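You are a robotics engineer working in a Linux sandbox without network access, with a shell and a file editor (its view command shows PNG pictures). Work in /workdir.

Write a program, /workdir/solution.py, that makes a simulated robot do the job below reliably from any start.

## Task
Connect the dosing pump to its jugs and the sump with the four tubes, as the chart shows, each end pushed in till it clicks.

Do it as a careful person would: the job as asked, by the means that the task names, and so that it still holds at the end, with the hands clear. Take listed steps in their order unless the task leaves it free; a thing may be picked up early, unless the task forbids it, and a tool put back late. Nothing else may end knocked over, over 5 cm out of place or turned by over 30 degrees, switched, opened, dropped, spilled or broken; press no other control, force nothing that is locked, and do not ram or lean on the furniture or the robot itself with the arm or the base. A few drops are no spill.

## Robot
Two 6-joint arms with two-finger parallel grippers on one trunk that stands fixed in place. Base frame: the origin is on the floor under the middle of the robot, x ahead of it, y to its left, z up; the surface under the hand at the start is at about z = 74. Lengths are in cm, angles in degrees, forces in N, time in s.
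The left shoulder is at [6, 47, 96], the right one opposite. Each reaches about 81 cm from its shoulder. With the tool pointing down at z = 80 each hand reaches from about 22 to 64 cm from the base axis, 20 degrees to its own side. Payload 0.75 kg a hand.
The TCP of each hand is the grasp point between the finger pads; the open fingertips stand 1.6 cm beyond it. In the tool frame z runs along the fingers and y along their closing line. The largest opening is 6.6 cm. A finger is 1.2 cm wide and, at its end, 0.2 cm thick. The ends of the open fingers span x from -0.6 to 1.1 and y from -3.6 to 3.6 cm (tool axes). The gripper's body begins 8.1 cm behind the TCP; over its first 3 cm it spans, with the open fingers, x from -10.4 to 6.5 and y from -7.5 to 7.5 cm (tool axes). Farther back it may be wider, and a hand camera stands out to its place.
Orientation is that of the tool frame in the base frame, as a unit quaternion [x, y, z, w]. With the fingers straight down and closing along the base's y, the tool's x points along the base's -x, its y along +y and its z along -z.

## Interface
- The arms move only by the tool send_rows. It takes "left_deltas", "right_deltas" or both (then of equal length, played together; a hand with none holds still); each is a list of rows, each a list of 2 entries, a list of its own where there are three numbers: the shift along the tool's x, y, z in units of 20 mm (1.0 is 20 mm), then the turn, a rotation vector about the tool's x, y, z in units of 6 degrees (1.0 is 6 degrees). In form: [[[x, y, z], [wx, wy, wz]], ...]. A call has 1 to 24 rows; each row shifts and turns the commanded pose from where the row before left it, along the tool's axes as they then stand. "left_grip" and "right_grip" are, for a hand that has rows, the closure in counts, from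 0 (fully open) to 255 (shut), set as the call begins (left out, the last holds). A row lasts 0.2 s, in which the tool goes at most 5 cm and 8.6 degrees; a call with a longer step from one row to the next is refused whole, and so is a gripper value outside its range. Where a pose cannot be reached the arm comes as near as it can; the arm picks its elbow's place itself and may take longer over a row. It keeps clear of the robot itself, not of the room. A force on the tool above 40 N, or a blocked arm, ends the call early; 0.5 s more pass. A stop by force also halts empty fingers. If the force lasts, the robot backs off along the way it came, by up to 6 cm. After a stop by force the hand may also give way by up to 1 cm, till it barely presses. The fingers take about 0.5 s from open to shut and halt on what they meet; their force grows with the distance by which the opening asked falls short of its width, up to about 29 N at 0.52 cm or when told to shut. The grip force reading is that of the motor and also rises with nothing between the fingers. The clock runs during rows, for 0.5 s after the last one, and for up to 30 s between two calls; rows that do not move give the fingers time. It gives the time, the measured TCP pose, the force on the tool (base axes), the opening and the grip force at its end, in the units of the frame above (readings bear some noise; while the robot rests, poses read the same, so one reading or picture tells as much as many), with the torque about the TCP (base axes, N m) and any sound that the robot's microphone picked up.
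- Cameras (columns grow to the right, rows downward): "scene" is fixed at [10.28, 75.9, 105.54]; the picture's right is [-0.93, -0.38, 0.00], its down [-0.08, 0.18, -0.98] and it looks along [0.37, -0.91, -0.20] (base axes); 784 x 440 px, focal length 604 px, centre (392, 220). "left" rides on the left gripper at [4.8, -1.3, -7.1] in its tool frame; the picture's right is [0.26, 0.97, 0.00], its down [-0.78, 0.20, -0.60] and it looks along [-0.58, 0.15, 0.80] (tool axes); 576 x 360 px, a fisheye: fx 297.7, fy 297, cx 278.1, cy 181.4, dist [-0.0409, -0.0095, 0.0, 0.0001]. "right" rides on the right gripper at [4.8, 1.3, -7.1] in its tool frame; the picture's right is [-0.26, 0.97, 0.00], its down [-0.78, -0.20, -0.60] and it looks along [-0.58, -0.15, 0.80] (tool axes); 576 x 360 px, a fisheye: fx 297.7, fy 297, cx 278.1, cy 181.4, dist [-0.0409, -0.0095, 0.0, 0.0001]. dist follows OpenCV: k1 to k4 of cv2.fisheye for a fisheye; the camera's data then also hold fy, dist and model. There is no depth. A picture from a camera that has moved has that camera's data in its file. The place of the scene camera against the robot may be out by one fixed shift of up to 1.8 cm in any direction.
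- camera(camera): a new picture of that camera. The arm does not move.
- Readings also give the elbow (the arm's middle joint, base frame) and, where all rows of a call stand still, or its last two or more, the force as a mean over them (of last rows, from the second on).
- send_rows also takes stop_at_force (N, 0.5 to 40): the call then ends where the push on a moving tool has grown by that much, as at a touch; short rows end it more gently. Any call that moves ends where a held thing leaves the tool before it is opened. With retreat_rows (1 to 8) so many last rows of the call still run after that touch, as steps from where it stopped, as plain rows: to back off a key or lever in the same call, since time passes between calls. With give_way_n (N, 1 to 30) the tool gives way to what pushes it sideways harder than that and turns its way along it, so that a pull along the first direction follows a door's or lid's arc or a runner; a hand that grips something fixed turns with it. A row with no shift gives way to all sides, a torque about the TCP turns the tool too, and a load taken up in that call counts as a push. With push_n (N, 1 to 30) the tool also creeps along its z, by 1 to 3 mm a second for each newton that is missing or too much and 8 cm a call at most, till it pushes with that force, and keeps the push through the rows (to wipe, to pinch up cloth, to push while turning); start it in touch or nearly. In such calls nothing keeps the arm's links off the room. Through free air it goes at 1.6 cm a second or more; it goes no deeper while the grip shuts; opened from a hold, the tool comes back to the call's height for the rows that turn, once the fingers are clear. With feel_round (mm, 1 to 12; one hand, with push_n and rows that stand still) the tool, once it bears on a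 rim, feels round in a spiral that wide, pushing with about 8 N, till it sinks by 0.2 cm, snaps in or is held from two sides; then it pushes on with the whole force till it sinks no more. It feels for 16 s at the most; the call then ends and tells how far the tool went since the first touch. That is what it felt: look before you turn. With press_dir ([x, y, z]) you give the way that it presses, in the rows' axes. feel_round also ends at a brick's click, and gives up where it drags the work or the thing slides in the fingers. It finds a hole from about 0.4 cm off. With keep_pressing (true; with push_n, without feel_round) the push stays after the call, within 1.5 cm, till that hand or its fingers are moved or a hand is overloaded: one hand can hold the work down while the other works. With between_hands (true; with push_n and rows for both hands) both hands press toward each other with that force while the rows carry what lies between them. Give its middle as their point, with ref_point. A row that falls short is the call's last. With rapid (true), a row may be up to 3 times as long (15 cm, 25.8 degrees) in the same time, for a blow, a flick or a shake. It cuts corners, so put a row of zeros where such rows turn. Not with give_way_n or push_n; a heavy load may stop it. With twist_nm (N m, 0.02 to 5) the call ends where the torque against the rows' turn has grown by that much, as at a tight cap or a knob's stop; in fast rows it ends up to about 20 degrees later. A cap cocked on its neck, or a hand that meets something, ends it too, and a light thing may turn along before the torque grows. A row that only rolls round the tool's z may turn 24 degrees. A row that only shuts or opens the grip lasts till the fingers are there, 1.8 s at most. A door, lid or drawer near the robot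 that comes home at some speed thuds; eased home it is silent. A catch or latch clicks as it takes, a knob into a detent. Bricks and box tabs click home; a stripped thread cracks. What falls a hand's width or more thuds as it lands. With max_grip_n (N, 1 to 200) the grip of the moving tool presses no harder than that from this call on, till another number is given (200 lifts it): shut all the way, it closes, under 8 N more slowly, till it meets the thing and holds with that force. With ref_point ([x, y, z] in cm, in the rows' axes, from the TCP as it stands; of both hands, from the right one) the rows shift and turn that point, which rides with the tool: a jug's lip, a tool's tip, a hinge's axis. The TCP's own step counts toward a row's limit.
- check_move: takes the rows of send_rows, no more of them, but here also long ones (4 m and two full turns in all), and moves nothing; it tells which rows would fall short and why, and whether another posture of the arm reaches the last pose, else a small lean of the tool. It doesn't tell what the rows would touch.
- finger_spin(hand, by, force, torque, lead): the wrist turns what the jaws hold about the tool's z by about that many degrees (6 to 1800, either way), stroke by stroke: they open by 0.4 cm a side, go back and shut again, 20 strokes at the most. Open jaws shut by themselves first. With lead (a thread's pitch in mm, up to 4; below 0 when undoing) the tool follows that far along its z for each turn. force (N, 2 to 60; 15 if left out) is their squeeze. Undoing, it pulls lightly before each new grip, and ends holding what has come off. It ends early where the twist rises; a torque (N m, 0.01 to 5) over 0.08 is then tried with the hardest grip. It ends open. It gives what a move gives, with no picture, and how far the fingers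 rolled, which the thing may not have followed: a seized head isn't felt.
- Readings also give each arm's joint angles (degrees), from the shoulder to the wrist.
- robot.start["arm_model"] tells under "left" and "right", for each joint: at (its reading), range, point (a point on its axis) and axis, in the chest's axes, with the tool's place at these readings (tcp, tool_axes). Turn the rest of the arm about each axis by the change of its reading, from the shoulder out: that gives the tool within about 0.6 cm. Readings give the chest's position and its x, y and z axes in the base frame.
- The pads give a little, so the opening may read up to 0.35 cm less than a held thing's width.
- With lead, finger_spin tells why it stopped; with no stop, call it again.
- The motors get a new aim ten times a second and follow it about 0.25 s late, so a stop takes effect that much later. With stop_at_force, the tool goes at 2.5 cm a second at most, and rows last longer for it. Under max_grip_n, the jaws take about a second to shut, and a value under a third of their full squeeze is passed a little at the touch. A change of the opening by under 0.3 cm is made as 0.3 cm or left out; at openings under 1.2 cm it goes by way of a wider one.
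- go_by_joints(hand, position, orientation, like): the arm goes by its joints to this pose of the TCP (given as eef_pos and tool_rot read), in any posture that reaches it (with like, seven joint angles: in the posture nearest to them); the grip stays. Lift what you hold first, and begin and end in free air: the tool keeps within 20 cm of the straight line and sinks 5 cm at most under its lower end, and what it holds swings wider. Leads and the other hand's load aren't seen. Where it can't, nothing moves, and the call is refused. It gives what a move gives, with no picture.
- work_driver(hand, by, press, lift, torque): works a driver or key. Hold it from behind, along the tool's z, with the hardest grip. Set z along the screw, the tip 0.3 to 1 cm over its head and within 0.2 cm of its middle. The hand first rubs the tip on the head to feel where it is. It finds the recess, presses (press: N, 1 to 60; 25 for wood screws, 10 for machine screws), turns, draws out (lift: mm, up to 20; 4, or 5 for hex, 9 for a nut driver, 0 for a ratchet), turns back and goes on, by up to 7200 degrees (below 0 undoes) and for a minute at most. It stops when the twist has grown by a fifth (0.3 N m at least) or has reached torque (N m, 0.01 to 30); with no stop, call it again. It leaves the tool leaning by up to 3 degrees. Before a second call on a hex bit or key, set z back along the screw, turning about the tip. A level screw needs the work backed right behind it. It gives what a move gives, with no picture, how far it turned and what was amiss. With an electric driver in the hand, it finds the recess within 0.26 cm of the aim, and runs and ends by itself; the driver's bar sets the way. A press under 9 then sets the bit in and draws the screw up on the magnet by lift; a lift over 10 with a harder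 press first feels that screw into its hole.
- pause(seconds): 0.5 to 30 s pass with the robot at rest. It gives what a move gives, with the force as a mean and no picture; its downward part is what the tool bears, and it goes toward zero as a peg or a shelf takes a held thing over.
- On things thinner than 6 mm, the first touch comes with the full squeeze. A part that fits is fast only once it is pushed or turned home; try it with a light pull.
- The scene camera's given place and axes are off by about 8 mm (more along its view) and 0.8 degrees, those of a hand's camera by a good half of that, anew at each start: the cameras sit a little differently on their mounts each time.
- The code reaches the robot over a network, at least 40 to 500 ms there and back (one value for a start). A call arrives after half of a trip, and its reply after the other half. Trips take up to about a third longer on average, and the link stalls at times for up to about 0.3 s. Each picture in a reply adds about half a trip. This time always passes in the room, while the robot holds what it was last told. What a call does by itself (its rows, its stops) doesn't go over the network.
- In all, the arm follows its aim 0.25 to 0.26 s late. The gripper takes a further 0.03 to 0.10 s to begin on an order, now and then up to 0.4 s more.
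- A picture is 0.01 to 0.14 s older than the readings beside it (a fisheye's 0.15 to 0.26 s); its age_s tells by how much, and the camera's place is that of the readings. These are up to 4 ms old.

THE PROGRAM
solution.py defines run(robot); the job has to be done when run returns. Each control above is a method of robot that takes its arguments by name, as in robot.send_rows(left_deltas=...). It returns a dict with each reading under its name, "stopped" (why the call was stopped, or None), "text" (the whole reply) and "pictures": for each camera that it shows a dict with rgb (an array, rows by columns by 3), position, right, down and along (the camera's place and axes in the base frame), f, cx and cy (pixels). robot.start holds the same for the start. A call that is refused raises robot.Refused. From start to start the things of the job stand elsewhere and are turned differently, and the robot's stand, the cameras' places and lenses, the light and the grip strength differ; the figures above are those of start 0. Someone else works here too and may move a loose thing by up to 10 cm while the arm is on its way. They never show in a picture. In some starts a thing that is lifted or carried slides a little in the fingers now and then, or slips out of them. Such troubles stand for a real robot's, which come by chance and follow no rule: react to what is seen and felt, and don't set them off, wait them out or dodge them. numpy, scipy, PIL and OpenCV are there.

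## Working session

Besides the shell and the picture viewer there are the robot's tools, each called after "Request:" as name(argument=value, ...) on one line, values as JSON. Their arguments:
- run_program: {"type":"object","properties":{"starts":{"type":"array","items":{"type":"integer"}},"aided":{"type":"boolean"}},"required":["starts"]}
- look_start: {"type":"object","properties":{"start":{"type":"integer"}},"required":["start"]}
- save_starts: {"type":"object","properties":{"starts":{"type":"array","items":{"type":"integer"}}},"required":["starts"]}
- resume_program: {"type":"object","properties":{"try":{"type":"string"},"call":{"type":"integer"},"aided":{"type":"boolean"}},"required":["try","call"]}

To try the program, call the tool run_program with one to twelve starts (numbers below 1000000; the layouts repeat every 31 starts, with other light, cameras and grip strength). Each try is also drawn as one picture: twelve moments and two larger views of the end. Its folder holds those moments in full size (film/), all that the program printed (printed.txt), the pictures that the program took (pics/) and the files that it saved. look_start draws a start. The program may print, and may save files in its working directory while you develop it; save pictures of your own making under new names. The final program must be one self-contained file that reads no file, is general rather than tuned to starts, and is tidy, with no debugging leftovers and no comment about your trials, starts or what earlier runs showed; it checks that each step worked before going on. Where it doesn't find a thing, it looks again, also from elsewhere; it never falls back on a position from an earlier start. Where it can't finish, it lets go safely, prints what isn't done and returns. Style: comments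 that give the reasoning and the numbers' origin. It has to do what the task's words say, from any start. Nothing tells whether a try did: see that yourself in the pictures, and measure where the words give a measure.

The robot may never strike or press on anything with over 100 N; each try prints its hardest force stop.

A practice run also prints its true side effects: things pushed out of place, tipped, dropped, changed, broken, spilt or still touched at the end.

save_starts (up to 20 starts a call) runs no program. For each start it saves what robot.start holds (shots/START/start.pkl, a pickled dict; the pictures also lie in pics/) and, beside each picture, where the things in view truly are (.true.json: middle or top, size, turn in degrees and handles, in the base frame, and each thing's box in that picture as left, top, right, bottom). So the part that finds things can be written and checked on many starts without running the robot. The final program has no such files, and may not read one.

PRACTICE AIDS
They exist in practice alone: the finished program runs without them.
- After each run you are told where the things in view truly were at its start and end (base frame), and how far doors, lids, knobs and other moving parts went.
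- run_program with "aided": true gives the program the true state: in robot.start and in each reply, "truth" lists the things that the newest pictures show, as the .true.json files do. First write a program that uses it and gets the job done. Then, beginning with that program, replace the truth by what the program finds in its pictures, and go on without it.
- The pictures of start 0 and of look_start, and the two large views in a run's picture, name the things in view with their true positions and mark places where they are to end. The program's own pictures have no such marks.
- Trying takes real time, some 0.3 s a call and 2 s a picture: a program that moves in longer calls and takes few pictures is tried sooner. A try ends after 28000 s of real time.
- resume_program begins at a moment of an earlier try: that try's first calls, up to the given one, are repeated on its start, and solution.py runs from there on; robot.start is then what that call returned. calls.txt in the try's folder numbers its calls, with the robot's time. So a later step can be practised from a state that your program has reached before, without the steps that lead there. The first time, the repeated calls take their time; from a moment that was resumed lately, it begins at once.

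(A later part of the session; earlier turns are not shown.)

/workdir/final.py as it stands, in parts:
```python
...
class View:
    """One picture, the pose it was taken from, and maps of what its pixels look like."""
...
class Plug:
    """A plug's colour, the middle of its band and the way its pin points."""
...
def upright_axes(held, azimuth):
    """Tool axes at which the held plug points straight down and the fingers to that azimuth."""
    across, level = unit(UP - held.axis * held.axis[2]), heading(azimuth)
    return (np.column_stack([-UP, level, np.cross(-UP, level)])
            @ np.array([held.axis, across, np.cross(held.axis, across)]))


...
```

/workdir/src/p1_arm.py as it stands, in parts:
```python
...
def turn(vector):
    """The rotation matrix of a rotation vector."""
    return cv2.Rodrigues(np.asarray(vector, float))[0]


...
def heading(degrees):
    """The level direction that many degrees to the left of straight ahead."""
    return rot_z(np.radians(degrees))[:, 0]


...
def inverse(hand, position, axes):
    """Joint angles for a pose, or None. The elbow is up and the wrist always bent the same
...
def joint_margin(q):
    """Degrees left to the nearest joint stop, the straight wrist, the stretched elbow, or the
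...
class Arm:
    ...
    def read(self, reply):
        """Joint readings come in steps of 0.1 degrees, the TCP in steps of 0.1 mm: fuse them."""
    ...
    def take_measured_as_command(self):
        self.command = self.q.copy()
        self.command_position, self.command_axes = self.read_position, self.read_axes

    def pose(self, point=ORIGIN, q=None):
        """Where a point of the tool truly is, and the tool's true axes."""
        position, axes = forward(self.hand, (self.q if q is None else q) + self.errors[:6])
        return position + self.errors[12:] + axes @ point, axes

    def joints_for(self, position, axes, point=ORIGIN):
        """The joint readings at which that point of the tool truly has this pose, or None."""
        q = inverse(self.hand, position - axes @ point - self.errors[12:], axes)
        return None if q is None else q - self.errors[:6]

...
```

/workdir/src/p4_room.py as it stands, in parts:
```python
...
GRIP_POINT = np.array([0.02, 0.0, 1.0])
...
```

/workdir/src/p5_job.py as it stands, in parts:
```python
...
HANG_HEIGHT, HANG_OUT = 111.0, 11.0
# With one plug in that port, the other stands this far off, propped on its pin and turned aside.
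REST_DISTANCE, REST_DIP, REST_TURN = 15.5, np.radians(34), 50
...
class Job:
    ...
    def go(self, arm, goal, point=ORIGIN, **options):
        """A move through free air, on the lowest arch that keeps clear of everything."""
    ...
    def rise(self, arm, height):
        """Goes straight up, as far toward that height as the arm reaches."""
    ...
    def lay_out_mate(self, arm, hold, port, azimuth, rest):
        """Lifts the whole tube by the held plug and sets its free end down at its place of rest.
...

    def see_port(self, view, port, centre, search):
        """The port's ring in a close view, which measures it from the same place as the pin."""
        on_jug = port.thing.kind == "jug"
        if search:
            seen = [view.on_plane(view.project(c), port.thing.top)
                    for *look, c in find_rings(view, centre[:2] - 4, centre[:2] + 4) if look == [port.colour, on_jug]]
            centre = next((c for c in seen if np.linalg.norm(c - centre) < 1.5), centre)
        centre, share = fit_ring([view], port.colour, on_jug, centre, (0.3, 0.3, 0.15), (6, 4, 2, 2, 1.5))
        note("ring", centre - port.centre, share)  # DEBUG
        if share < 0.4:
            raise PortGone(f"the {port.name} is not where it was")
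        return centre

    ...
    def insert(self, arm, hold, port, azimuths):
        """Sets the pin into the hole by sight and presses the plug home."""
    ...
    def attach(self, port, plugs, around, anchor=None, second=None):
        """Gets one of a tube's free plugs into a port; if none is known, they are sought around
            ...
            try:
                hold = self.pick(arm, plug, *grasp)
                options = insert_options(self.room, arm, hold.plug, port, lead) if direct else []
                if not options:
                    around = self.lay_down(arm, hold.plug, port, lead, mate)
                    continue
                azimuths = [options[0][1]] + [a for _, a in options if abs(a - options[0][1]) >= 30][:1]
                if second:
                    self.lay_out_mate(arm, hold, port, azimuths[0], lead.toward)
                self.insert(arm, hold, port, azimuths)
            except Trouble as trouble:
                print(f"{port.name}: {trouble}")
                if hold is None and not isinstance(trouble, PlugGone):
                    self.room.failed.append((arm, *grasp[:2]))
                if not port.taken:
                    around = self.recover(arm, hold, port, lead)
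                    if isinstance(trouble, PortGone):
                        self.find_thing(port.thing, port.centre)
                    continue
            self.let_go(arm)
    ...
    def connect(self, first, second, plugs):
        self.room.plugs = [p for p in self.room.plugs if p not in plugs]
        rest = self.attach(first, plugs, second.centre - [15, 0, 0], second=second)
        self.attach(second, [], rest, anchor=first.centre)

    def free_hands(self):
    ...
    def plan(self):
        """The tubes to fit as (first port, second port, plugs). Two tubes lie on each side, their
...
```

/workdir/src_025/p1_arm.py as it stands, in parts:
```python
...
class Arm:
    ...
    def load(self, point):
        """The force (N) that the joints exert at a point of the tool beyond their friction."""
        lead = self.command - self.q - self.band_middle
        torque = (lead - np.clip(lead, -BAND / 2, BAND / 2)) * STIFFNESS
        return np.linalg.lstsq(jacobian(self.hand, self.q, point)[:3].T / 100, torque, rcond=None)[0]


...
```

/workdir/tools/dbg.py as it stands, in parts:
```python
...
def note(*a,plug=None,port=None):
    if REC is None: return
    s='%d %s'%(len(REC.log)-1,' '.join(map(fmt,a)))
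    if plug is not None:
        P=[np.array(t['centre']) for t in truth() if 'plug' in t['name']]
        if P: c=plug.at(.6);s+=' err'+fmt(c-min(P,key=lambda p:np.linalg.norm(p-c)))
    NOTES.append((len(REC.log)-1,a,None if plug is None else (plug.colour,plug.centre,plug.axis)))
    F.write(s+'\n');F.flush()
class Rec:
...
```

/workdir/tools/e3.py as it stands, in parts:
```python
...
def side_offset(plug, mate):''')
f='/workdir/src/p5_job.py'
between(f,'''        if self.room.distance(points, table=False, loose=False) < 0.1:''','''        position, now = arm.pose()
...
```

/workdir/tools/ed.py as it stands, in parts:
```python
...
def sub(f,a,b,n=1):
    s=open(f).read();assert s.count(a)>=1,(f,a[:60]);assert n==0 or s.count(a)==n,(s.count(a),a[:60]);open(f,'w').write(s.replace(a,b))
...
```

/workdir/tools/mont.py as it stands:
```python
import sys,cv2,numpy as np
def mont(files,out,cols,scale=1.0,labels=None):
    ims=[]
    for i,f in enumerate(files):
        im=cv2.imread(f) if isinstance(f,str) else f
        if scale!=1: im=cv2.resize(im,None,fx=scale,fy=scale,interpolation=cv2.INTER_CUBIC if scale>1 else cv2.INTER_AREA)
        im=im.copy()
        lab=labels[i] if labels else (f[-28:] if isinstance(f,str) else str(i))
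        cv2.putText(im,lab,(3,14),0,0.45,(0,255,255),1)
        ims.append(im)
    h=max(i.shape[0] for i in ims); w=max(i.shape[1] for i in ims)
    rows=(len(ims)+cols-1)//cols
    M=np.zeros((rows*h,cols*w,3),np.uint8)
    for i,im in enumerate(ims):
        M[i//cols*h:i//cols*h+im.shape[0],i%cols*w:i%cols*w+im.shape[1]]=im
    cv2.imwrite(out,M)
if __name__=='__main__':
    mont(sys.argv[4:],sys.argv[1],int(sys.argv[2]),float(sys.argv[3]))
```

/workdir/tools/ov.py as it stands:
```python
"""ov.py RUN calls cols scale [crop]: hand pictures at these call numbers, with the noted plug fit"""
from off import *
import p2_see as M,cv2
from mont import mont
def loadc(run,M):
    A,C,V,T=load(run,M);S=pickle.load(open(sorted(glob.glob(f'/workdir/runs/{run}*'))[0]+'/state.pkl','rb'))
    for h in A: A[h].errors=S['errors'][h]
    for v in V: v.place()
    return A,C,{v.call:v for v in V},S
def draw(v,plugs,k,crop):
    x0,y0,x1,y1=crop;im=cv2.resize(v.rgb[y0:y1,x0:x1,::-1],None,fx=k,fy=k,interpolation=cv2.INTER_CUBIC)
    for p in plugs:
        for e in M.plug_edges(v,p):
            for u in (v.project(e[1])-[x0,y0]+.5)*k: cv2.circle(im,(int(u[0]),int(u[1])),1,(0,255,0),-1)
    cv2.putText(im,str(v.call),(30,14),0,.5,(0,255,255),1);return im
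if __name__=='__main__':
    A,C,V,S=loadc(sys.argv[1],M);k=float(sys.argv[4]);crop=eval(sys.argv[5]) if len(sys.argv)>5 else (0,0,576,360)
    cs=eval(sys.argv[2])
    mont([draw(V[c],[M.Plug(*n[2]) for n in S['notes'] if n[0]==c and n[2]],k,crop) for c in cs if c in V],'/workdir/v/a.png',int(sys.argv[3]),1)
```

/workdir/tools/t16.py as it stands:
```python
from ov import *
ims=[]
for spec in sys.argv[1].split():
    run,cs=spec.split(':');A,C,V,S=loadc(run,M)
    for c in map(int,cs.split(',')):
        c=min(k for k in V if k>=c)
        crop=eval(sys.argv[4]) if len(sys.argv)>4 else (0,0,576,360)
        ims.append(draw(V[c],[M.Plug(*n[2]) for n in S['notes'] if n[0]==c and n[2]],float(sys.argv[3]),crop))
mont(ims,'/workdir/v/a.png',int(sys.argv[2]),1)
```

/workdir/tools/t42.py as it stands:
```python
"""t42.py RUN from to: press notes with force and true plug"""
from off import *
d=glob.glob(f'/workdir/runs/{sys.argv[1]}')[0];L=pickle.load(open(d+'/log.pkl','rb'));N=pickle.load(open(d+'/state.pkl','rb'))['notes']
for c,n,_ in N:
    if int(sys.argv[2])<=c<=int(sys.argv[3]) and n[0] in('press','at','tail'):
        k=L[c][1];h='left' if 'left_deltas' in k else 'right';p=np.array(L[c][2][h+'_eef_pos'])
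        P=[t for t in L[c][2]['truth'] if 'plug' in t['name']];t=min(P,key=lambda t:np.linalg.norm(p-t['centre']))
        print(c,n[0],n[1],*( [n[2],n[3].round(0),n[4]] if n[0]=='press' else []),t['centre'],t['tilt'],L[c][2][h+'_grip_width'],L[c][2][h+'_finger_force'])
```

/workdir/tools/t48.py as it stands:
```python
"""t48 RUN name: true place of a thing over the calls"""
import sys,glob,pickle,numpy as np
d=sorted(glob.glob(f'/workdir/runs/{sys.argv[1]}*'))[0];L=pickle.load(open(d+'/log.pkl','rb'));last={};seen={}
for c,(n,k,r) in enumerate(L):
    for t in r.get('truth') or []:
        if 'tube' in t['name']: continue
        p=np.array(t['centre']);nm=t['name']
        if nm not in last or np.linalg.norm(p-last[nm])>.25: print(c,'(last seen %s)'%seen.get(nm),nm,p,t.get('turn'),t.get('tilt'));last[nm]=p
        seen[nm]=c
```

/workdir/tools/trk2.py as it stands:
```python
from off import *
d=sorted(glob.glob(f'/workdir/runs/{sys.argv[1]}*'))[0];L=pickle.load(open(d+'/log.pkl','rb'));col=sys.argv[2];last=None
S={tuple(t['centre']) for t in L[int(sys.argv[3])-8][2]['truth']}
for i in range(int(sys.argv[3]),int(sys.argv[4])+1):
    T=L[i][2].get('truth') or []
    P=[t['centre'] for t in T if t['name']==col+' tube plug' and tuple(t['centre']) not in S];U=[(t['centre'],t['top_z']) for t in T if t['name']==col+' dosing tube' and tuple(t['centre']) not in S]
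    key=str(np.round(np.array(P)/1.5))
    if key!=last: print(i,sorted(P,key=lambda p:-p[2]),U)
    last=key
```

```bash
cd /workdir/tools && python trk2.py 030_start222 red 170 216 | tail -24; cat > t49.py <<'EOF'
"""t49 RUN calls cam cols scale [crop]: raw pictures"""
import sys,glob,pickle,numpy as np,cv2
from mont import mont
d=sorted(glob.glob(f'/workdir/runs/{sys.argv[1]}*'))[0];L=pickle.load(open(d+'/log.pkl','rb'));ims=[]
for c in eval(sys.argv[2]):
    for cam in sys.argv[3].split(','):
        p=L[c][2].get('pictures',{}).get(cam)
        if p is None: print(c,L[c][0],'no',cam,list(L[c][2].get('pictures',{})));continue
        im=p['rgb'][:,:,::-1]
        if len(sys.argv)>6: x0,y0,x1,y1=eval(sys.argv[6]);im=im[y0:y1,x0:x1]
        k=float(sys.argv[5]);im=cv2.resize(im,None,fx=k,fy=k,interpolation=cv2.INTER_CUBIC).copy();cv2.putText(im,str(c),(30,14),0,.5,(0,255,255),1);ims.append(im)
mont(ims,'/workdir/v/a.png',int(sys.argv[4]),1)
EOF
python t49.py 030_start222 "[174,186,197,198,202,204,211,213,214]" scene 3 1.6 "(130,0,450,300)"
```

```text
170 [[30.8, 13.6, 111.1], [34.1, 6.7, 80.8]] [([34.7, 5.5, 99.4], 113.0)]
171 [[30.8, 13.5, 111.0], [26.1, 7.1, 80.5]] [([26.1, 5.8, 99.2], 112.9)]
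172 [[30.7, 13.0, 111.1], [23.3, 13.3, 81.4]] [([21.6, 12.0, 99.8], 113.3)]
173 [[31.6, 12.8, 110.4], [24.0, 13.9, 80.8]] [([22.5, 12.1, 99.2], 112.7)]
174 [[37.8, 12.6, 92.4], [27.1, 14.2, 76.0]] [([25.5, 10.6, 89.6], 95.5)]
175 [[44.0, 16.0, 92.0], [28.2, 14.7, 75.8]] [([32.7, 13.8, 91.1], 97.1)]
176 [[44.0, 15.9, 90.2], [28.2, 14.7, 75.8]] [([32.7, 13.7, 90.5], 95.6)]
178 [[42.9, 13.2, 88.7], [28.1, 14.3, 75.8]] [([31.9, 10.9, 89.8], 94.7)]
181 [[43.0, 13.4, 87.5], [28.1, 14.3, 75.8]] [([32.1, 10.7, 89.3], 94.4)]
183 [[43.0, 13.3, 87.2], [28.1, 14.2, 75.8]] [([32.1, 10.6, 89.2], 94.2)]
191 [[43.0, 13.4, 86.2], [28.1, 14.2, 75.8]] [([32.3, 10.7, 88.9], 94.1)]
206 [[43.0, 13.3, 85.7], [28.2, 14.1, 75.7]] [([32.4, 10.1, 88.5], 93.7)]
208 [[43.0, 13.3, 85.7], [28.2, 14.2, 75.8]] [([32.4, 10.2, 88.6], 93.8)]
211 [[43.0, 13.3, 85.7], [28.1, 14.1, 79.7]] [([33.0, 10.0, 91.2], 96.9)]
213 [[38.6, -6.8, 87.9], [36.7, 5.4, 86.8]] [([36.9, -4.2, 97.7], 105.4)]
214 [[37.7, -8.4, 87.7], [34.8, 4.5, 87.1]] [([35.5, -5.6, 97.6], 105.2)]
216 [[34.7, 4.5, 87.1], [40.3, -9.3, 86.4]] [([37.3, -6.2, 96.6], 103.8)]
174 send_rows no scene []
186 send_rows no scene []
197 send_rows no scene []
198 send_rows no scene []
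202 send_rows no scene []
204 send_rows no scene []
211 send_rows no scene []
213 send_rows no scene []
214 send_rows no scene []Traceback (most recent call last):
  File "/workdir/tools/t49.py", line 12, in <module>
    mont(ims,'/workdir/v/a.png',int(sys.argv[4]),1)
    ~~~~^^^^^^^^^^^^^^^^^^^^^^^^^^^^^^^^^^^^^^^^^^^
  File "/workdir/tools/mont.py", line 11, in mont
    h=max(i.shape[0] for i in ims); w=max(i.shape[1] for i in ims)
ValueError: max() iterable argument is empty
```

View /workdir/v/a.png

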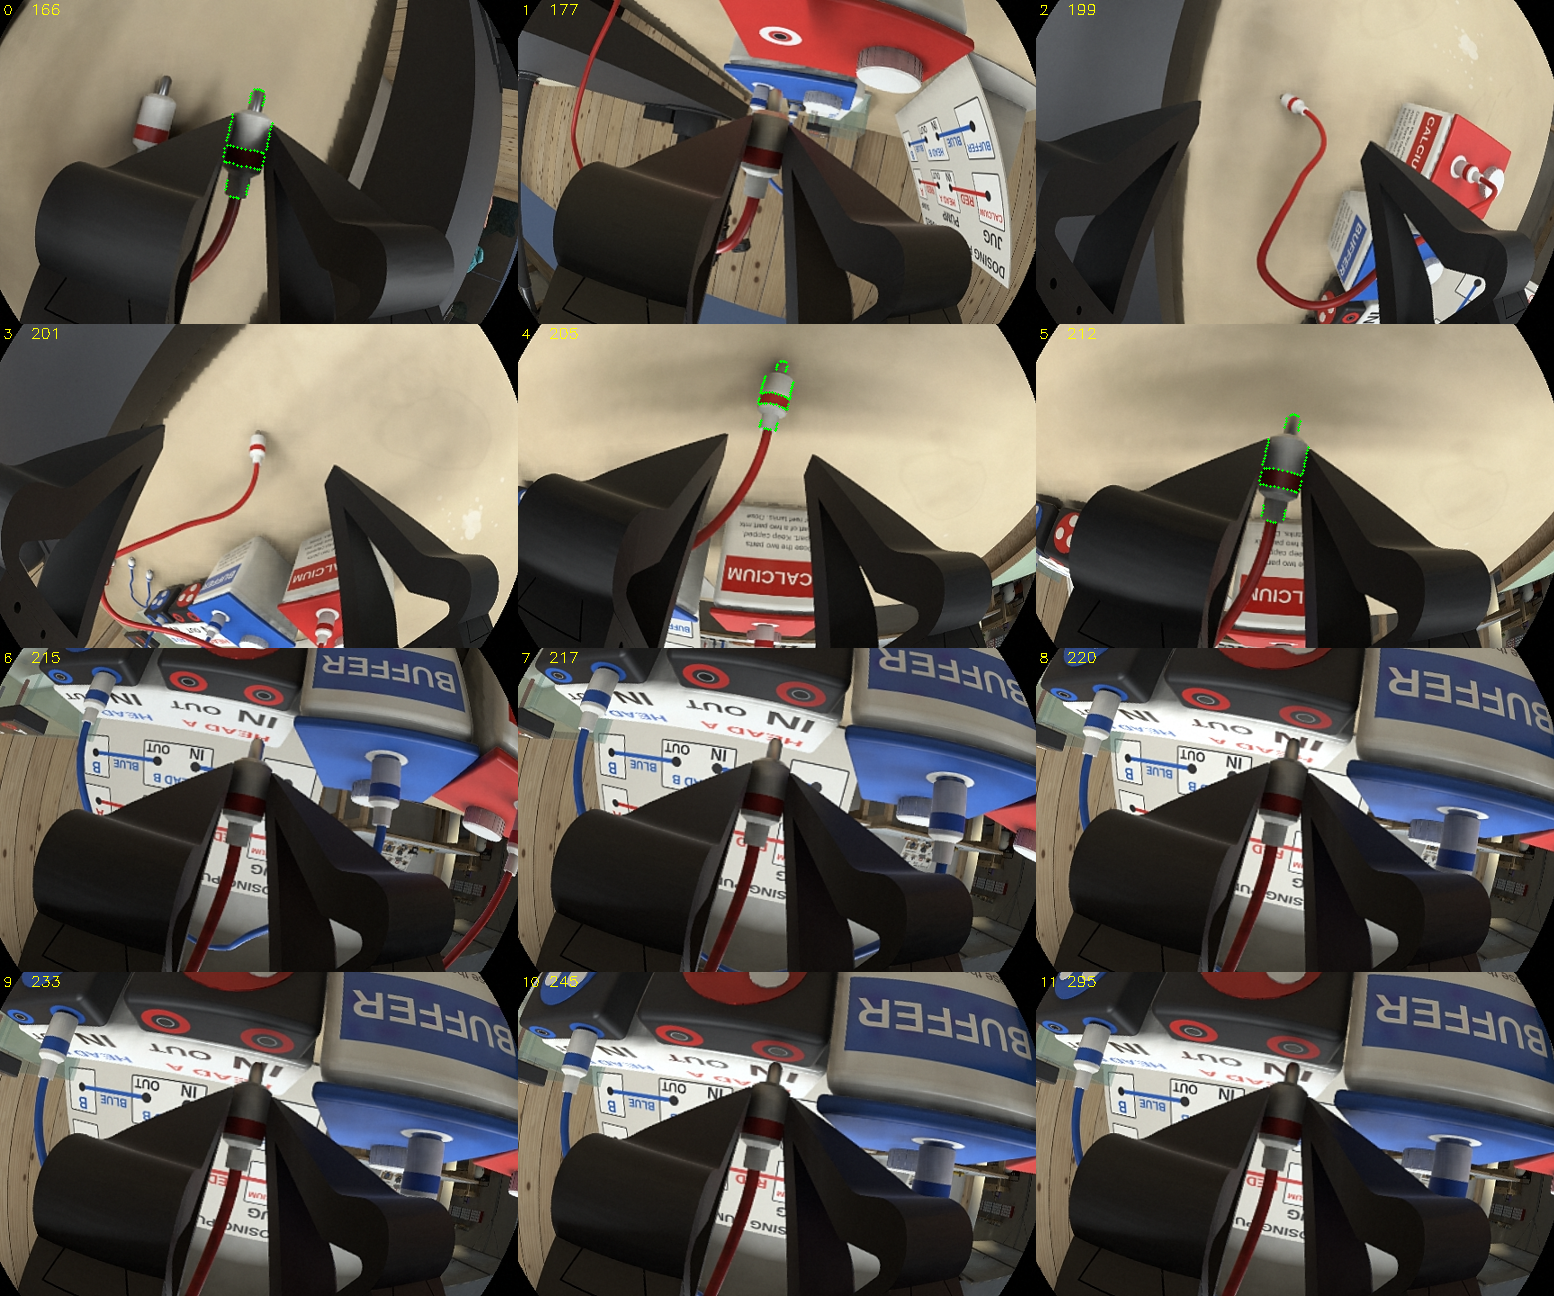

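```bash
cd /workdir/tools && cat trk2.py; cat > t50.py <<'EOF'
"""second plugs: tube top and middle at the pick and after the carry"""
import sys,glob,pickle,numpy as np
np.set_printoptions(precision=1,suppress=True,linewidth=200)
R=[]
for d in sorted(sum((glob.glob(f'/workdir/runs/{g}*') for g in sys.argv[1].split(',')),[])):
    try: L=pickle.load(open(d+'/log.pkl','rb'));N=pickle.load(open(d+'/state.pkl','rb'))['notes']
    except Exception: continue
    W=[i for i,n in enumerate(N) if n[1][0]=='way']
    for a,b in zip(W,W[1:]+[len(N)]):
        seg=N[a:b];port=seg[0][1][1];w=seg[0][1][2]
        ins=[n for n in seg if n[1][0]=='insert'];cl=[n for n in seg if n[1][0]=='closed'];hc=[n for n in seg if n[1][0]=='hold change']
        if 'pump' not in port or not ins or not hc: continue
        col='red' if ' A ' in port else 'blue';o=[]
        ref=w[2]
        for c in (seg[0][0],cl[0][0],ins[0][0],hc[0][0]):
            T=[t for t in L[c][2].get('truth') or [] if t['name']==col+' dosing tube' and t['centre'][2]>76]
            T=[t for t in T if ('in' in port.split()[-1])==(t is max(T,key=lambda t:t['centre'][1])) or len(T)==1]
            t=T[0] if T else None
            o.append(np.r_[t['centre'],t['top_z']] if t else np.full(4,np.nan))
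        R.append(dict(run=d.split('/')[-1],port=port,hand=w[1],c=w[2],ax=w[3],grasp=w[4],az=ins[0][1][3],o=np.array(o)))
    del L
pickle.dump(R,open('/workdir/v/carry.pkl','wb'))
EOF
python t50.py 025,027,028,030; cat > t51.py <<'EOF'
import pickle,numpy as np
np.set_printoptions(precision=1,suppress=True,linewidth=200)
R=pickle.load(open('/workdir/v/carry.pkl','rb'));print(len(R))
for port in ('pump B in','pump A in','pump A out','pump B out'):
    E=[e for e in R if e['port']==port];print(port,len(E),np.nanpercentile([e['o'][:,3] for e in E],[5,50,95],axis=0).ravel())
    for e in sorted(E,key=lambda e:-np.nan_to_num(e['o'][3,3]))[:6]:
        a=e['ax'];print('  ',e['run'][1:].replace('_start',' '),e['hand'][0],'h%.0f dip%.0f'%(np.degrees(np.arctan2(a[1],a[0])),-np.degrees(np.arcsin(a[2]))),e['grasp'][:2],'n',e['az'],e['o'][:,3],'mid',e['o'][0,:3]-e['c'])
EOF
python t51.py
```

```text
from off import *
d=sorted(glob.glob(f'/workdir/runs/{sys.argv[1]}*'))[0];L=pickle.load(open(d+'/log.pkl','rb'));col=sys.argv[2];last=None
S={tuple(t['centre']) for t in L[int(sys.argv[3])-8][2]['truth']}
for i in range(int(sys.argv[3]),int(sys.argv[4])+1):
    T=L[i][2].get('truth') or []
    P=[t['centre'] for t in T if t['name']==col+' tube plug' and tuple(t['centre']) not in S];U=[(t['centre'],t['top_z']) for t in T if t['name']==col+' dosing tube' and tuple(t['centre']) not in S]
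    key=str(np.round(np.array(P)/1.5))
    if key!=last: print(i,sorted(P,key=lambda p:-p[2]),U)
    last=key
182
pump B in 46 [ 90.5  90.5  90.7  96.6  91.   90.9  91.3 100.1  91.5  91.5  92.4 102.1]
   28 160 r h149 dip33 (33, -17) n 10 [ 90.9  90.9  91.3 102.8] mid [ 9.6 -3.1 10.1]
   27 111 l h145 dip33 (40, 0) n 0 [ 91.   90.9  91.4 102.6] mid [10.7 -4.6 10. ]
   27 120 r h148 dip34 (40, -10) n 20 [ 91.   91.   91.4 102.1] mid [11.2 -3.2 10.1]
   25 105 l h146 dip33 (40, 0) n 0 [ 91.3  91.2  91.7 102. ] mid [10.2 -3.3 10.3]
   25 108 l h138 dip32 (40, 0) n 0 [ 91.1  91.   91.5 102. ] mid [ 9.8 -5.6 10.1]
   30 218 l h155 dip45 (40, 0) n -10 [ 91.2  91.   91.5 101.7] mid [10.4 -4.3 10.1]
pump A in 44 [ 90.5  90.5  90.7  96.5  91.   90.9  91.8 100.   94.1  94.   96.8 102.5]
   30 222 l h161 dip55 (40, 0) n -10 [ 93.9  93.7  97.  105.2] mid [ 3.8 -4.1 12.2]
   27 132 l h163 dip56 (40, -10) n 20 [ 93.9  93.7  98.  103.6] mid [ 3.8 -3.8 12.4]
   30 160 l h155 dip54 (40, 0) n -10 [ 93.2  93.   96.  102.6] mid [ 3.9 -4.4 12.7]
   25 99 l h138 dip32 (40, 0) n -20 [ 90.8  90.8  91.3 102.2] mid [ 9.  -5.7 10.3]
   25 95 l h138 dip34 (33, 0) n 10 [ 91.4  91.4  92.5 101.4] mid [ 8.9 -4.6 10.6]
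   28 119 r h151 dip41 (33, -35) n 20 [ 92.   91.9  93.1 101.4] mid [ 9.1 -2.6 11.3]
pump A out 44 [ 90.6  90.6  90.8  96.5  90.9  90.9  91.3 100.8  91.5  91.5  91.8 102.1]
   30 218 r h-105 dip13 (33, 0) n 0 [ 90.9  90.9  91.3 103.5] mid [7.2 9.7 8.8]
   27 111 r h-136 dip33 (33, 0) n 10 [ 91.   91.   91.4 102.4] mid [10.   5.6  9.8]
   28 126 r h-142 dip33 (40, 0) n 0 [ 91.   91.   91.4 102.1] mid [10.5  5.1 10. ]
   30 219 r h-140 dip33 (40, 0) n 0 [ 90.9  90.9  91.3 102.1] mid [10.6  5.6  9.6]
   25 95 r h-141 dip32 (40, 0) n 0 [ 90.9  90.8  91.2 102. ] mid [10.7  5.3  9.9]
   28 119 r h-136 dip33 (40, 0) n 0 [ 90.9  90.9  91.3 101.8] mid [9.4 5.7 9.9]
pump B out 48 [ 90.6  90.6  90.8  96.5  90.8  90.8  91.4  99.   91.4  91.4  92.3 103.6]
   27 111 r h-139 dip33 (40, 0) n 0 [ 91.2  91.2  92.1 103.9] mid [ 9.9  5.  10.1]
   27 120 r h-134 dip33 (40, 0) n 10 [ 91.   91.   91.9 103.8] mid [10.1  6.4  9.9]
   28 165 r h-135 dip45 (40, 0) n 0 [ 92.4  92.3  93.7 103.7] mid [ 8.   4.3 11.8]
   25 109 r h-137 dip33 (33, 0) n 0 [ 91.   91.   91.8 103.3] mid [10.3  5.7  9.7]
   30 217 r h-136 dip33 (33, 0) n 0 [ 91.1  91.1  91.9 103.3] mid [ 9.3  5.4 10. ]
   27 134 r h-144 dip34 (40, 0) n 0 [ 91.2  91.2  92.1 102.9] mid [10.   4.1 10. ]
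```

```bash
cd /workdir/tools && cat > t52.py <<'EOF'
"""first plug's curl misalignment against the free plug's rest"""
import sys,glob,pickle,numpy as np
np.set_printoptions(precision=1,suppress=True,linewidth=200)
B=lambda v:np.degrees(np.arctan2(v[1],v[0]));W_=lambda a:(a+180)%360-180
R=[]
for d in sorted(sum((glob.glob(f'/workdir/runs/{g}*') for g in sys.argv[1].split(',')),[])):
    try: S=pickle.load(open(d+'/state.pkl','rb'));N=S['notes']
    except Exception: continue
    W=[i for i,n in enumerate(N) if n[1][0]=='way'];segs=[N[a:b] for a,b in zip(W,W[1:]+[len(N)])]
    for k,(s,t) in enumerate(zip(segs,segs[1:])):
        if 'pump' in s[0][1][1] or 'pump' not in t[0][1][1]: continue
        H=[n for n in s if n[1][0]=='hang'];I=[n for n in s if n[1][0]=='insert']
        if not H or not I: continue
        w=s[0][1][2];u=t[0][1][2];curl=w[6];az=I[-1][1][3];away=H[0][1][2];roll=w[4][1]
        port=H[-1][1][1]-5*np.array([np.cos(np.radians(away)),np.sin(np.radians(away)),0]) if H[-1][1][1][2]<100 else None
        R.append((W_(az+roll+90*curl-away)*curl,d.split('/')[-1][1:].replace('_start',' '),s[0][1][1],w[1][0],int(curl),roll,az,W_(B(u[3])-away)*curl,-np.degrees(np.arcsin(u[3][2])),len(H),[h[1][3] for h in H][2:],
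                  np.nan if port is None else np.linalg.norm((u[2]-port)[:2]),np.nan if port is None else W_(B(u[2]-port)-away)*curl,'D' if k and not segs[k-1][0][1][2][5] else ''))
R.sort();print(len(R))
for r in R:
    if not(28<r[8]<39) or abs(r[0])>35: print('%4.0f %-7s %-11s %s c%2d r%3d n%4d | turn%4.0f dip%3.0f | %d %s dist%.1f off%4.0f %s'%r)
A=np.array([[r[0],r[7],r[8],r[11],r[12]] for r in R])
for lo in range(-60,60,10):
    m=(A[:,0]>=lo-5)&(A[:,0]<lo+5)
    if m.any(): print(lo,m.sum(),np.nanmedian(A[m],0)[1:],'dip range',A[m,2].min().round(),A[m,2].max().round())
EOF
python t52.py 024,025,027,028,030
```

```text
Traceback (most recent call last):
  File "/workdir/tools/t52.py", line 14, in <module>
    w=s[0][1][2];u=t[0][1][2];curl=w[6];az=I[-1][1][3];away=H[0][1][2];roll=w[4][1]
                                   ~^^^
IndexError: tuple index out of range
```

```bash
cd /workdir/tools && python t52.py 025,027,028,030
```

```text
Traceback (most recent call last):
  File "/workdir/tools/t52.py", line 14, in <module>
    w=s[0][1][2];u=t[0][1][2];curl=w[6];az=I[-1][1][3];away=H[0][1][2];roll=w[4][1]
                                   ~^^^
IndexError: tuple index out of range
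```

```bash
cd /workdir/tools && sed -i 's/if not H or not I: continue/if not H or not I or len(s[0][1][2])<7: continue/' t52.py && python t52.py 025,027,028,030
```

```text
143
 -34 28 166  buffer jug  l c-1 r 24 n -70 | turn  21 dip  6 | 4 [0, 0] distnan off nan D
 -20 27 110  sump A      r c 1 r 10 n  50 | turn -21 dip  9 | 4 [0, 0] distnan off nan 
 -10 27 113  calcium jug l c-1 r  0 n-100 | turn  44 dip 47 | 5 [0, 0, 1] dist11.4 off  -7 
  -0 28 122  calcium jug l c-1 r  0 n-110 | turn  26 dip 42 | 5 [0, 0, 1] dist15.8 off -10 
   6 30 218  sump B      r c 1 r-24 n 110 | turn -22 dip -2 | 5 [0, 0, 0] dist23.5 off -13 
  10 27 134  buffer jug  l c-1 r  0 n -80 | turn  39 dip 50 | 5 [0, 0, 0] dist15.5 off  -2 
  10 28 119  calcium jug l c-1 r 10 n -90 | turn  47 dip 39 | 5 [0, 0, 1] dist14.5 off -10 
  10 28 165  buffer jug  l c-1 r  0 n -80 | turn  39 dip 48 | 5 [0, 0, 0] dist15.5 off  -0 
  10 30 227  buffer jug  l c-1 r  0 n -80 | turn  38 dip 48 | 5 [0, 0, 0] dist15.5 off  -2 
  10 28 117  buffer jug  l c-1 r  0 n -90 | turn  32 dip 44 | 5 [0, 0, 1] dist15.0 off  -6 
  13 28 141  sump A      r c 1 r-17 n 110 | turn  16 dip 44 | 5 [0, 0, 0] dist16.5 off -11 
  13 28 165  sump B      r c 1 r-17 n 110 | turn  55 dip 45 | 5 [0, 0, 1] dist15.2 off  -6 
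  13 30 203  sump A      r c 1 r-17 n 110 | turn  15 dip 44 | 5 [0, 0, 0] dist16.5 off -11 
  20 27 135  buffer jug  l c-1 r  0 n-100 | turn  26 dip 47 | 5 [0, 0, 1] dist16.4 off  -7 D
  20 28 121  calcium jug l c-1 r  0 n-110 | turn  34 dip 42 | 5 [0, 0, 1] dist14.1 off  -7 D
  20 28 154  calcium jug l c-1 r 10 n-110 | turn  59 dip 28 | 5 [0, 0, 0] dist13.8 off  -6 D
  20 30 218  buffer jug  l c-1 r  0 n-100 | turn  35 dip 45 | 5 [0, 0, 0] dist16.8 off  -1 
  30 30 160  buffer jug  l c-1 r  0 n -80 | turn  74 dip 48 | 5 [0, 0, 0] dist14.0 off   5 D
  30 27 127  calcium jug l c-1 r  0 n-110 | turn  33 dip 25 | 5 [0, 0, 0] dist14.4 off -10 D
  30 27 132  calcium jug l c-1 r  0 n-120 | turn  17 dip 56 | 5 [0, 0, 1] dist14.8 off   4 
  30 30 220  calcium jug l c-1 r  0 n-110 | turn  59 dip 23 | 5 [0, 0, 0] dist14.2 off -10 D
  37 27 129  calcium jug l c-1 r-17 n-110 | turn  19 dip 57 | 5 [0, 0, 1] dist14.1 off   2 
  37 30 160  calcium jug l c-1 r-17 n-110 | turn  25 dip 54 | 5 [0, 0, 1] dist14.4 off   2 
  40 27 120  buffer jug  l c-1 r  0 n-110 | turn  52 dip 34 | 5 [0, 0, 0] dist16.3 off  -1 
  40 30 222  buffer jug  l c-1 r  0 n -90 | turn  44 dip 38 | 5 [0, 0, 0] dist17.8 off  -2 D
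  40 30 99   calcium jug l c-1 r  0 n-110 | turn  52 dip 41 | 5 [0, 0, 0] dist15.7 off   5 
  40 27 111  calcium jug l c-1 r  0 n-120 | turn  57 dip 32 | 5 [0, 0, 0] dist16.0 off   3 
  40 27 120  sump A      r c 1 r 10 n 110 | turn  56 dip 31 | 5 [0, 0, 0] dist16.8 off   5 
  40 28 166  sump A      r c 1 r 10 n 110 | turn  51 dip 29 | 5 [0, 0, 0] dist17.4 off   1 
  40 30 166  sump A      r c 1 r 10 n 110 | turn  54 dip 28 | 5 [0, 0, 0] dist17.3 off   2 
  40 30 203  sump B      r c 1 r 10 n 110 | turn  55 dip 32 | 5 [0, 0, 0] dist16.6 off   4 
  40 30 228  sump A      r c 1 r 10 n 110 | turn  57 dip 32 | 5 [0, 0, 0] dist16.9 off   6 
  44 30 222  calcium jug l c-1 r-24 n-110 | turn  19 dip 55 | 5 [0, 0, 1] dist14.6 off   3 
  47 27 110  sump B      r c 1 r 17 n 110 | turn  60 dip 22 | 5 [0, 0, 0] dist17.8 off   8 
  47 27 134  sump A      r c 1 r 17 n 110 | turn  54 dip 29 | 5 [0, 0, 0] dist17.2 off   4 
  47 28 141  sump B      r c 1 r 17 n 110 | turn  56 dip 28 | 5 [0, 0, 0] dist17.2 off   5 
  54 27 123  sump A      r c 1 r 24 n 110 | turn  58 dip 29 | 5 [0, 0, 0] dist17.1 off   8 
  54 30 216  sump A      r c 1 r 24 n 110 | turn  54 dip 30 | 5 [0, 0, 0] dist17.3 off   5 
-30 1 [21.5  6.2  nan  nan] dip range 6.0 6.0
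-20 2 [  3.6  21.6  14.2 -18.1] dip range 9.0 34.0
-10 3 [ 37.8  36.6  13.2 -11.1] dip range 31.0 47.0
0 10 [ 42.5  32.6  15.1 -11.5] dip range 29.0 42.0
10 22 [ 39.1  33.6  15.4 -10. ] dip range -2.0 50.0
20 28 [46.3 33.  15.7 -7.4] dip range 28.0 47.0
30 60 [51.9 32.8 15.9 -1.3] dip range 23.0 56.0
40 12 [52.2 33.1 16.4  2.6] dip range 28.0 57.0
50 5 [56.5 28.6 17.2  5.5] dip range 22.0 30.0/workdir/tools/t52.py:24: RuntimeWarning: All-NaN slice encountered
  if m.any(): print(lo,m.sum(),np.nanmedian(A[m],0)[1:],'dip range',A[m,2].min().round(),A[m,2].max().round())
```

```bash
cd /workdir/tools && cat off.py | head -40; sed -n 195,216p ../runs/030_start222/calls.txt | cut -c1-120; cat > res.py <<'EOF'
"""resume harness: rebuild the Job at a call of an earlier dev run (call = the last camera call of find_new for a second plug)"""
import numpy as np,pickle,glob,types,dbg,traceback,time
import p5_job as J
def resume(robot,run,call,upto=99):
    d=sorted(glob.glob(f'/workdir/runs/{run}*'))[0];L=pickle.load(open(d+'/log.pkl','rb'));S=pickle.load(open(d+'/state.pkl','rb'));N=S['notes']
    rec=dbg.REC=dbg.Rec(robot);dbg.F=open('notes.txt','w');now=robot.start
    rec.log=L[:call+1];rec.start=L[0][2]
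    j=J.Job(rec);J.print=lambda s:dbg.note('P:',s)
    k=call
    while L[k][0]=='camera': k-=1
    for a in j.arms:
        a.errors=S['errors'][a.hand];a.read(L[k][2])
        first=next(l for l in L if l[0]=='camera' and l[1]['camera']==a.hand)
        # replay the commands, so that the commanded pose is known
        a.read(L[0][2]);a.take_measured_as_command();got=False
        for n,kw,r in L[1:call+1]:
            if n=='camera' and kw['camera']==a.hand and not got: J.View(j.cameras[a],r['pictures'][a.hand]['rgb']);got=True
            if n=='send_rows' and a.hand+'_deltas' in kw:
                for s,w in kw[a.hand+'_deltas']:
                    a.command_position=a.command_position+a.command_axes@(np.array(s)*2);a.command_axes=a.command_axes@J.turn(np.radians(np.array(w)*6))
                a.read(r);a.command=J.inverse(a.hand,a.command_position,a.command_axes)
                if r['stopped'] or 'out of reach' in r['text']: a.take_measured_as_command()
    for t,(p,y) in zip(j.room.things,S['things']): t.position,t.yaw=p,y
    x,y,_=j.room.pump.position;j.room.walls.append((x+13,x+40,y-25,y+25,101))
    P=[n for n in N if n[1][0]=='plugs'][0][1][1];j.room.plugs=[J.Plug(c,p,J.heading(b)) for c,p,b in P]
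    W=[n for n in N if n[1][0]=='way'];cur=next(n for n in W if n[0]>=call);port=cur[1][1];started=False;done=0
    try:
        for first,second,plugs in j.plan():
            if not started:
                if first.name==port: started=True
                else:
                    j.room.plugs=[p for p in j.room.plugs if p not in plugs];first.taken=first.clicked=True
                    if second.name==port:
                        started=True;j.attach(second,[],cur[1][2][2],anchor=first.centre);done+=1
                    else: second.taken=second.clicked=True
                    continue
            if done>=upto: break
            j.connect(first,second,plugs);done+=1
        j.free_hands()
    except Exception as e: dbg.note('EXC',traceback.format_exc());print('EXC',repr(e)[:200])
    finally:
        pickle.dump(rec.log,open('log.pkl','wb'))
        pickle.dump(dict(errors=S['errors'],notes=[n for n in N if n[0]<call]+dbg.NOTES,things=S['things']),open('state.pkl','wb'))
        print('calls',len(rec.log),'taken',sum(p.clicked for t in j.room.things for p in t.ports))
EOF
cat > e5.py <<'EOF'
from ed import *
f='/workdir/src/p5_job.py'
sub(f,'''    def see_port(self, view, port, centre, search):''','''    def carry_over(self, arm, hold, port, azimuth):
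        """Brings a tube's second plug over its port. The hand's second camera stands out along the
        tube; carried low, it could dive under the tube's arch and drag the jug along by it."""
        self.rise(arm, CARRY_HEIGHT - arm.pose(GRIP_POINT)[0][2])
        for height in (CARRY_HEIGHT, CARRY_HEIGHT - 3):
            place = np.r_[(port.centre - heading(azimuth) * 3)[:2], height]
            goal = arm.joints_for(place, upright_axes(hold.plug, azimuth), GRIP_POINT)
            if joint_margin(goal) > 0:
                return self.go(arm, goal, GRIP_POINT, step=2.5)

    def see_port(self, view, port, centre, search):''')
sub(f,'''                    self.lay_out_mate(arm, hold, port, azimuths[0], lead.toward)
''','''                    self.lay_out_mate(arm, hold, port, azimuths[0], lead.toward)
                else:
                    self.carry_over(arm, hold, port, azimuths[0])
''')
sub(f,'''# With one plug in that port''','''# With the second plug held this high, the tube's arch stays below the hand's second camera.
CARRY_HEIGHT = 96.0
# With one plug in that port''')
EOF
python e5.py; cat > ../res_solution.py <<'EOF'
import sys;sys.path.insert(0,'/workdir/tools');sys.path.insert(0,'/workdir/src')
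import res
def run(robot): res.resume(robot,'030_start222',197,1)
EOF
cp ../res_solution.py ../solution.py
```

```text
import sys,pickle,glob;sys.path.insert(0,'/workdir/src');sys.path.insert(0,'/workdir/tools')
import numpy as np
np.set_printoptions(precision=2,suppress=True,linewidth=200)
class Stub:
    def __init__(s,start): s.start=start
def load(run,M):
    L=pickle.load(open(sorted(glob.glob(f'/workdir/runs/{run}*'))[0]+'/log.pkl','rb'))
    rb=Stub(L[0][2]);A={h:M.Arm(rb,h) for h in M.SIDE};C={h:M.Camera(A[h]) for h in A};V=[];T={}
    for i,(n,k,r) in enumerate(L):
        if n=='camera':
            h=k['camera']
            if h=='scene': continue
            v=M.View(C[h],r['pictures'][h]['rgb']);v.rgb=r['pictures'][h]['rgb'];v.call=i;v.truth=r.get('truth');V.append(v)
        elif 'left_eef_pos' in r:
            for h in A: A[h].read(r)
        for t in r.get('truth') or []: T.setdefault((t['name'],tuple(t['centre'])),t)
    return A,C,V,list(T.values())
def ports(T):
    P={}
    for t in T:
        n=t['name'];c=np.array(t['centre'])
        if 'yaw' not in t: continue
        a=np.radians(t['yaw']+90);f=lambda x,y,z:np.array([c[0]+x*np.cos(a)-y*np.sin(a),c[1]+x*np.sin(a)+y*np.cos(a),z])
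        if 'jug' in n: P[n[:3]]=f(-3,0,84.5)
        if 'pump' in n: P.update(Ai=f(-3.6,6.9,81.9),Ao=f(-3.6,2.7,81.9),Bi=f(-3.6,-2.7,81.9),Bo=f(-3.6,-6.9,81.9))
        if 'sump' in n: P.update(SA=f(-4.5,5.2,84.55),SB=f(-4.5,-1.2,84.55))
    return P
195 356.8 s send_rows
196 358.4 s send_rows
197 360.5 s send_rows
198 364.3 s send_rows
199 364.4 s camera
200 367.7 s send_rows
201 367.8 s camera
202 372.4 s send_rows
203 372.5 s camera
204 374.1 s send_rows
205 374.2 s camera
206 375.3 s send_rows
207 376.7 s send_rows
208 377.9 s send_rows
209 379.1 s send_rows
210 380.7 s send_rows
211 382.0 s send_rows
212 382.1 s camera
213 386.4 s send_rows
214 387.9 s send_rows
215 388.0 s camera
216 389.9 s send_rows
```

Request:
resume_program(try="030_start222", call=197, aided=true)

```text
start 222: the program ran to its end; ended at 433 s after 43 calls; force stops 0; side effects: none; picture: runs/031_start222/film.png
truly, at the start (base frame, cm): red dosing tube middle [29.0, -1.5, 74.3]; red tube plug middle [25.3, -12.9, 74.8], turned 13.0 degrees; red tube plug middle [29.7, -11.9, 74.8], turned -168.0 degrees; blue dosing tube middle [22.8, 13.2, 74.4]; blue tube plug middle [22.6, 1.5, 74.8], turned -171.0 degrees; blue tube plug middle [27.1, 2.3, 74.8], turned -172.0 degrees; red dosing tube middle [26.2, -44.5, 74.4]; red tube plug middle [22.1, -33.6, 74.8], turned 11.0 degrees; red tube plug middle [26.6, -32.8, 74.8], turned -172.0 degrees; blue dosing tube middle [35.9, -34.4, 74.4]; blue tube plug middle [29.4, -24.6, 74.8], turned -160.0 degrees; blue tube plug middle [33.6, -22.9, 74.8], turned 25.0 degrees; buffer jug middle [42.2, 1.7, 79.9], turned -89.0 degrees; twin dosing pump middle [43.5, -15.9, 78.0], turned -96.0 degrees; calcium jug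 middle [45.9, 13.1, 79.9], turned -95.0 degrees; nano sump middle [47.1, -38.3, 79.3], turned -90.0 degrees
truly, at the end (base frame, cm): red dosing tube middle [40.3, 1.2, 93.7]; red tube plug middle [43.0, 13.3, 85.7], turned 48.0 degrees; red tube plug middle [40.7, -8.7, 83.2], turned 134.0 degrees; blue dosing tube middle [43.1, -8.8, 93.1]; blue tube plug middle [39.2, 1.7, 85.8], turned 90.0 degrees; blue tube plug middle [39.6, -18.2, 83.1], turned -71.0 degrees; red dosing tube middle [26.2, -44.5, 74.4]; red tube plug middle [22.1, -33.6, 74.8], turned 11.0 degrees; red tube plug middle [26.6, -32.8, 74.8], turned -172.0 degrees; blue dosing tube middle [35.9, -34.4, 74.4]; blue tube plug middle [29.4, -24.6, 74.8], turned -160.0 degrees; blue tube plug middle [33.6, -22.9, 74.8], turned 25.0 degrees; nano sump middle [47.1, -38.3, 79.3], turned -90.0 degrees; twin dosing pump middle [43.5, -15.9, 78.0], turned -96.0 degrees
calls 241 taken 4
```

```bash
cd /workdir/tools && python notes.py 031 197 250 | cut -c1-140; python trk2.py 031_start222 red 206 240; python t48.py 031 | tail -3
```

```text
## 031_start222
200 new? ()
202 new? ()
204 new? (([28.62 14.42 75.61] [-.54 .26 -.80] .63))
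204 way pump A in (.99 left [28.62 14.42 75.61] [-.54 .26 -.80] (40 0 3.20) True 0)
206 pick view [-.15 .50 .87] [-.54 .24 -.81] .77 err[-.06 .26 .30]
208 pick view [-.02 .49 .48] [-.55 .24 -.80] .71 err[.06 .25 -.08]
210 down 1.30 0 .04
211 down .50 0 .09
212 down 0 0 .05
213 closed 1.37 [-.32 -.00 .67] [.77 .00 .64]
215 held [-.22 -.04 .53] [.75 -.00 .66] (.76 .75) err[-.09 .30 -.03]
217 insert pump A in left -10
220 hold change .12 -.00 .96
220 ring [-.05 .05 -.05] 1.00
222 hold change .07 -.00 .92
222 ring [-.10 .05 -.00] 1.00
225 hold change .01 -.00 1.00
225 ring [-.08 .05 -.00] 1.00
229 at 0 0 [.08 -.14 .17] [.00 -.01 -1.00]
206 [[28.2, 14.8, 75.7]] [([32.5, 9.9, 88.2], 93.1)]
211 [[42.9, 13.3, 85.7], [28.2, 14.8, 75.7]] [([32.5, 10.0, 88.2], 93.2)]
214 [[42.9, 13.3, 85.7], [28.2, 14.9, 79.7]] [([33.1, 9.5, 90.6], 95.8)]
216 [[28.2, 15.1, 95.9], [42.9, 13.3, 85.7]] [([37.1, 8.4, 98.1], 102.4)]
217 [[37.5, -8.2, 95.8]] [([40.1, 3.7, 99.5], 105.8)]
218 [[37.9, -8.4, 89.7]] [([39.5, 2.7, 97.1], 103.7)]
219 [[38.0, -8.2, 87.6]] [([39.3, 2.3, 96.1], 102.8)]
221 [[40.8, -8.7, 85.8]] [([40.4, 1.7, 95.2], 101.6)]
226 [[40.7, -8.7, 84.5]] [([40.2, 1.4, 94.5], 100.8)]
235 [[40.6, -8.7, 83.1]] [([40.3, 1.2, 93.7], 100.0)]
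0 (last seen None) calcium jug [45.9 13.1 79.9] None 0
0 (last seen None) nano sump [ 47.1 -38.3  79.3] None 0
15 (last seen None) tubing chart [ 70.7 -20.4  87.3] None 0
```

```bash
cd /workdir/tools && python notes.py 030_start218 94 165 | cut -c1-140; python notes.py 030_start166 117 165 | cut -c1-140; python t42.py 030_start166 135 150;  python t16.py "030_start218:100,107,110,112,115" 3 1.8 "(130,20,420,260)"
```

```text
## 030_start218
94 new? ()
96 new? (([38.72 13.99 75.95] [-.63 .30 -.71] .79))
96 way pump B in (1.16 left [38.72 13.99 75.95] [-.63 .30 -.71] (40 0 3.20) True 0)
98 pick view [-.09 -.03 .22] [-.64 .29 -.71] .79 err[-.06 -.46 .25]
100 pick view [-.07 -.03 .11] [-.65 .29 -.71] .83 err[-.04 -.47 .14]
102 down 1.30 0 .20
103 down .50 0 .14
105 down 0 1 .19
106 closed 1.33 [-.46 -.00 .58] [.76 -.00 .65]
108 held [-.41 -.03 .88] [.85 -.03 .53] (.62 .61) err[-.03 -.53 .01]
108 insert pump B in left -10
111 hold change .67 .00 .81
111 ring [.01 .02 .05] .97
113 hold change .36 .01 .81
113 ring [.07 .02 .06] .92
116 hold change .28 .01 .85
116 ring [.11 .02 .05] .88
120 at 0 0 [-.01 -.12 -.01] [.01 -.01 -1.00] <3:.05 5:.06 7:.05>
128 hold change .91 .00 .85
128 ring [.12 .01 -.01] .91
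132 at -.20 0 [-.31 -.05 .22] [.01 -.02 -1.00] <3:0.03 5:.08 7:.17>
140 hold change 1.42 .00 .77
140 ring [.19 .03 .02] .91
144 at .20 0 [.25 .01 .02] [.02 -.04 -1.00] <3:0.01 5:0.01 7:0.01>
153 hold change 1.58 .00 .65
153 ring [.13 .02 .03] .89
157 at -.38 0 [-.38 .03 -.06] [.01 -.01 -1.00]

## 030_start166
117 new? (([33.16 2.12 75.57] [-.68 .48 -.56] .98))
117 way pump B in (.15 right [33.16 2.12 75.57] [-.68 .48 -.56] (40 0 3.20) True 0)
120 pick view [-.02 .02 .25] [-.67 .48 -.57] .92 err[.24 .33 .18]
122 pick view [-.04 .00 .41] [-.66 .47 -.59] .89 err[.23 .31 .33]
124 down 1.30 0 .18
125 down .50 0 .08
126 down 0 0 .06
127 closed 1.38 [-.29 -.00 .73] [.77 .00 .64]
129 held [-.44 .02 1.21] [.79 -.01 .61] (.70 .70) err[.25 .15 -.14]
129 insert pump B in right 70
133 hold change -.12 -.00 1.00
133 ring [.03 .00 .05] .99
135 hold change .46 .00 1.00
135 ring [.00 -.02 .08] 1.00
138 hold change .17 .00 1.00
138 ring [.01 -.04 .10] .99
142 at 0 0 [-.00 -.01 -.02] [.01 -.00 -1.00] <3:.13 5:.28 7:.41 10:.57 13:.58 16:.66 19:.95 19:-1.18 19:-1.53>
151 shoulder .35
157 tail .70 <6:.37 12:.48 16:.61 19:.93!>
165 way calcium jug (1.20 left [33.73 -10.68 74.71] [.38 -.93 .01] (40 -10 2.40) True -1.00)
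142 at 0 [45.7, -13.4, 84.1] 1 1.38 25.9
143 press 3 [-0.01 -0.01 -0.13] [ 1. -0.  5.]  [45.7, -13.4, 84.0] 1 1.38 26.2
144 press 5 [-0.02 -0.06 -0.28] [ 0. -1.  5.]  [45.7, -13.4, 83.8] 2 1.38 25.8
145 press 7 [-0.    0.01 -0.41] [-4. -3. 11.]  [45.7, -13.4, 83.7] 0 1.38 26.5
146 press 10 [-0.11  0.12 -0.57] [-2. -0. 13.]  [45.5, -13.2, 83.6] 3 1.38 26.0
147 press 13 [-0.03  0.15 -0.58] [-0. -1. 16.]  [45.6, -13.2, 83.6] 4 1.38 25.8
148 press 16 [-0.1   0.18 -0.66] [ 0. -0. 20.]  [45.5, -13.2, 83.6] 5 1.38 26.4
149 press 19 [-0.43  0.14 -0.95] [-2. -1. 20.]  [45.2, -13.2, 83.5] 4 1.38 25.8
150 press 19 [-0.24  0.28 -1.18] [-1.  0. 22.]  [45.3, -13.3, 83.5] 3 1.38 25.7
```

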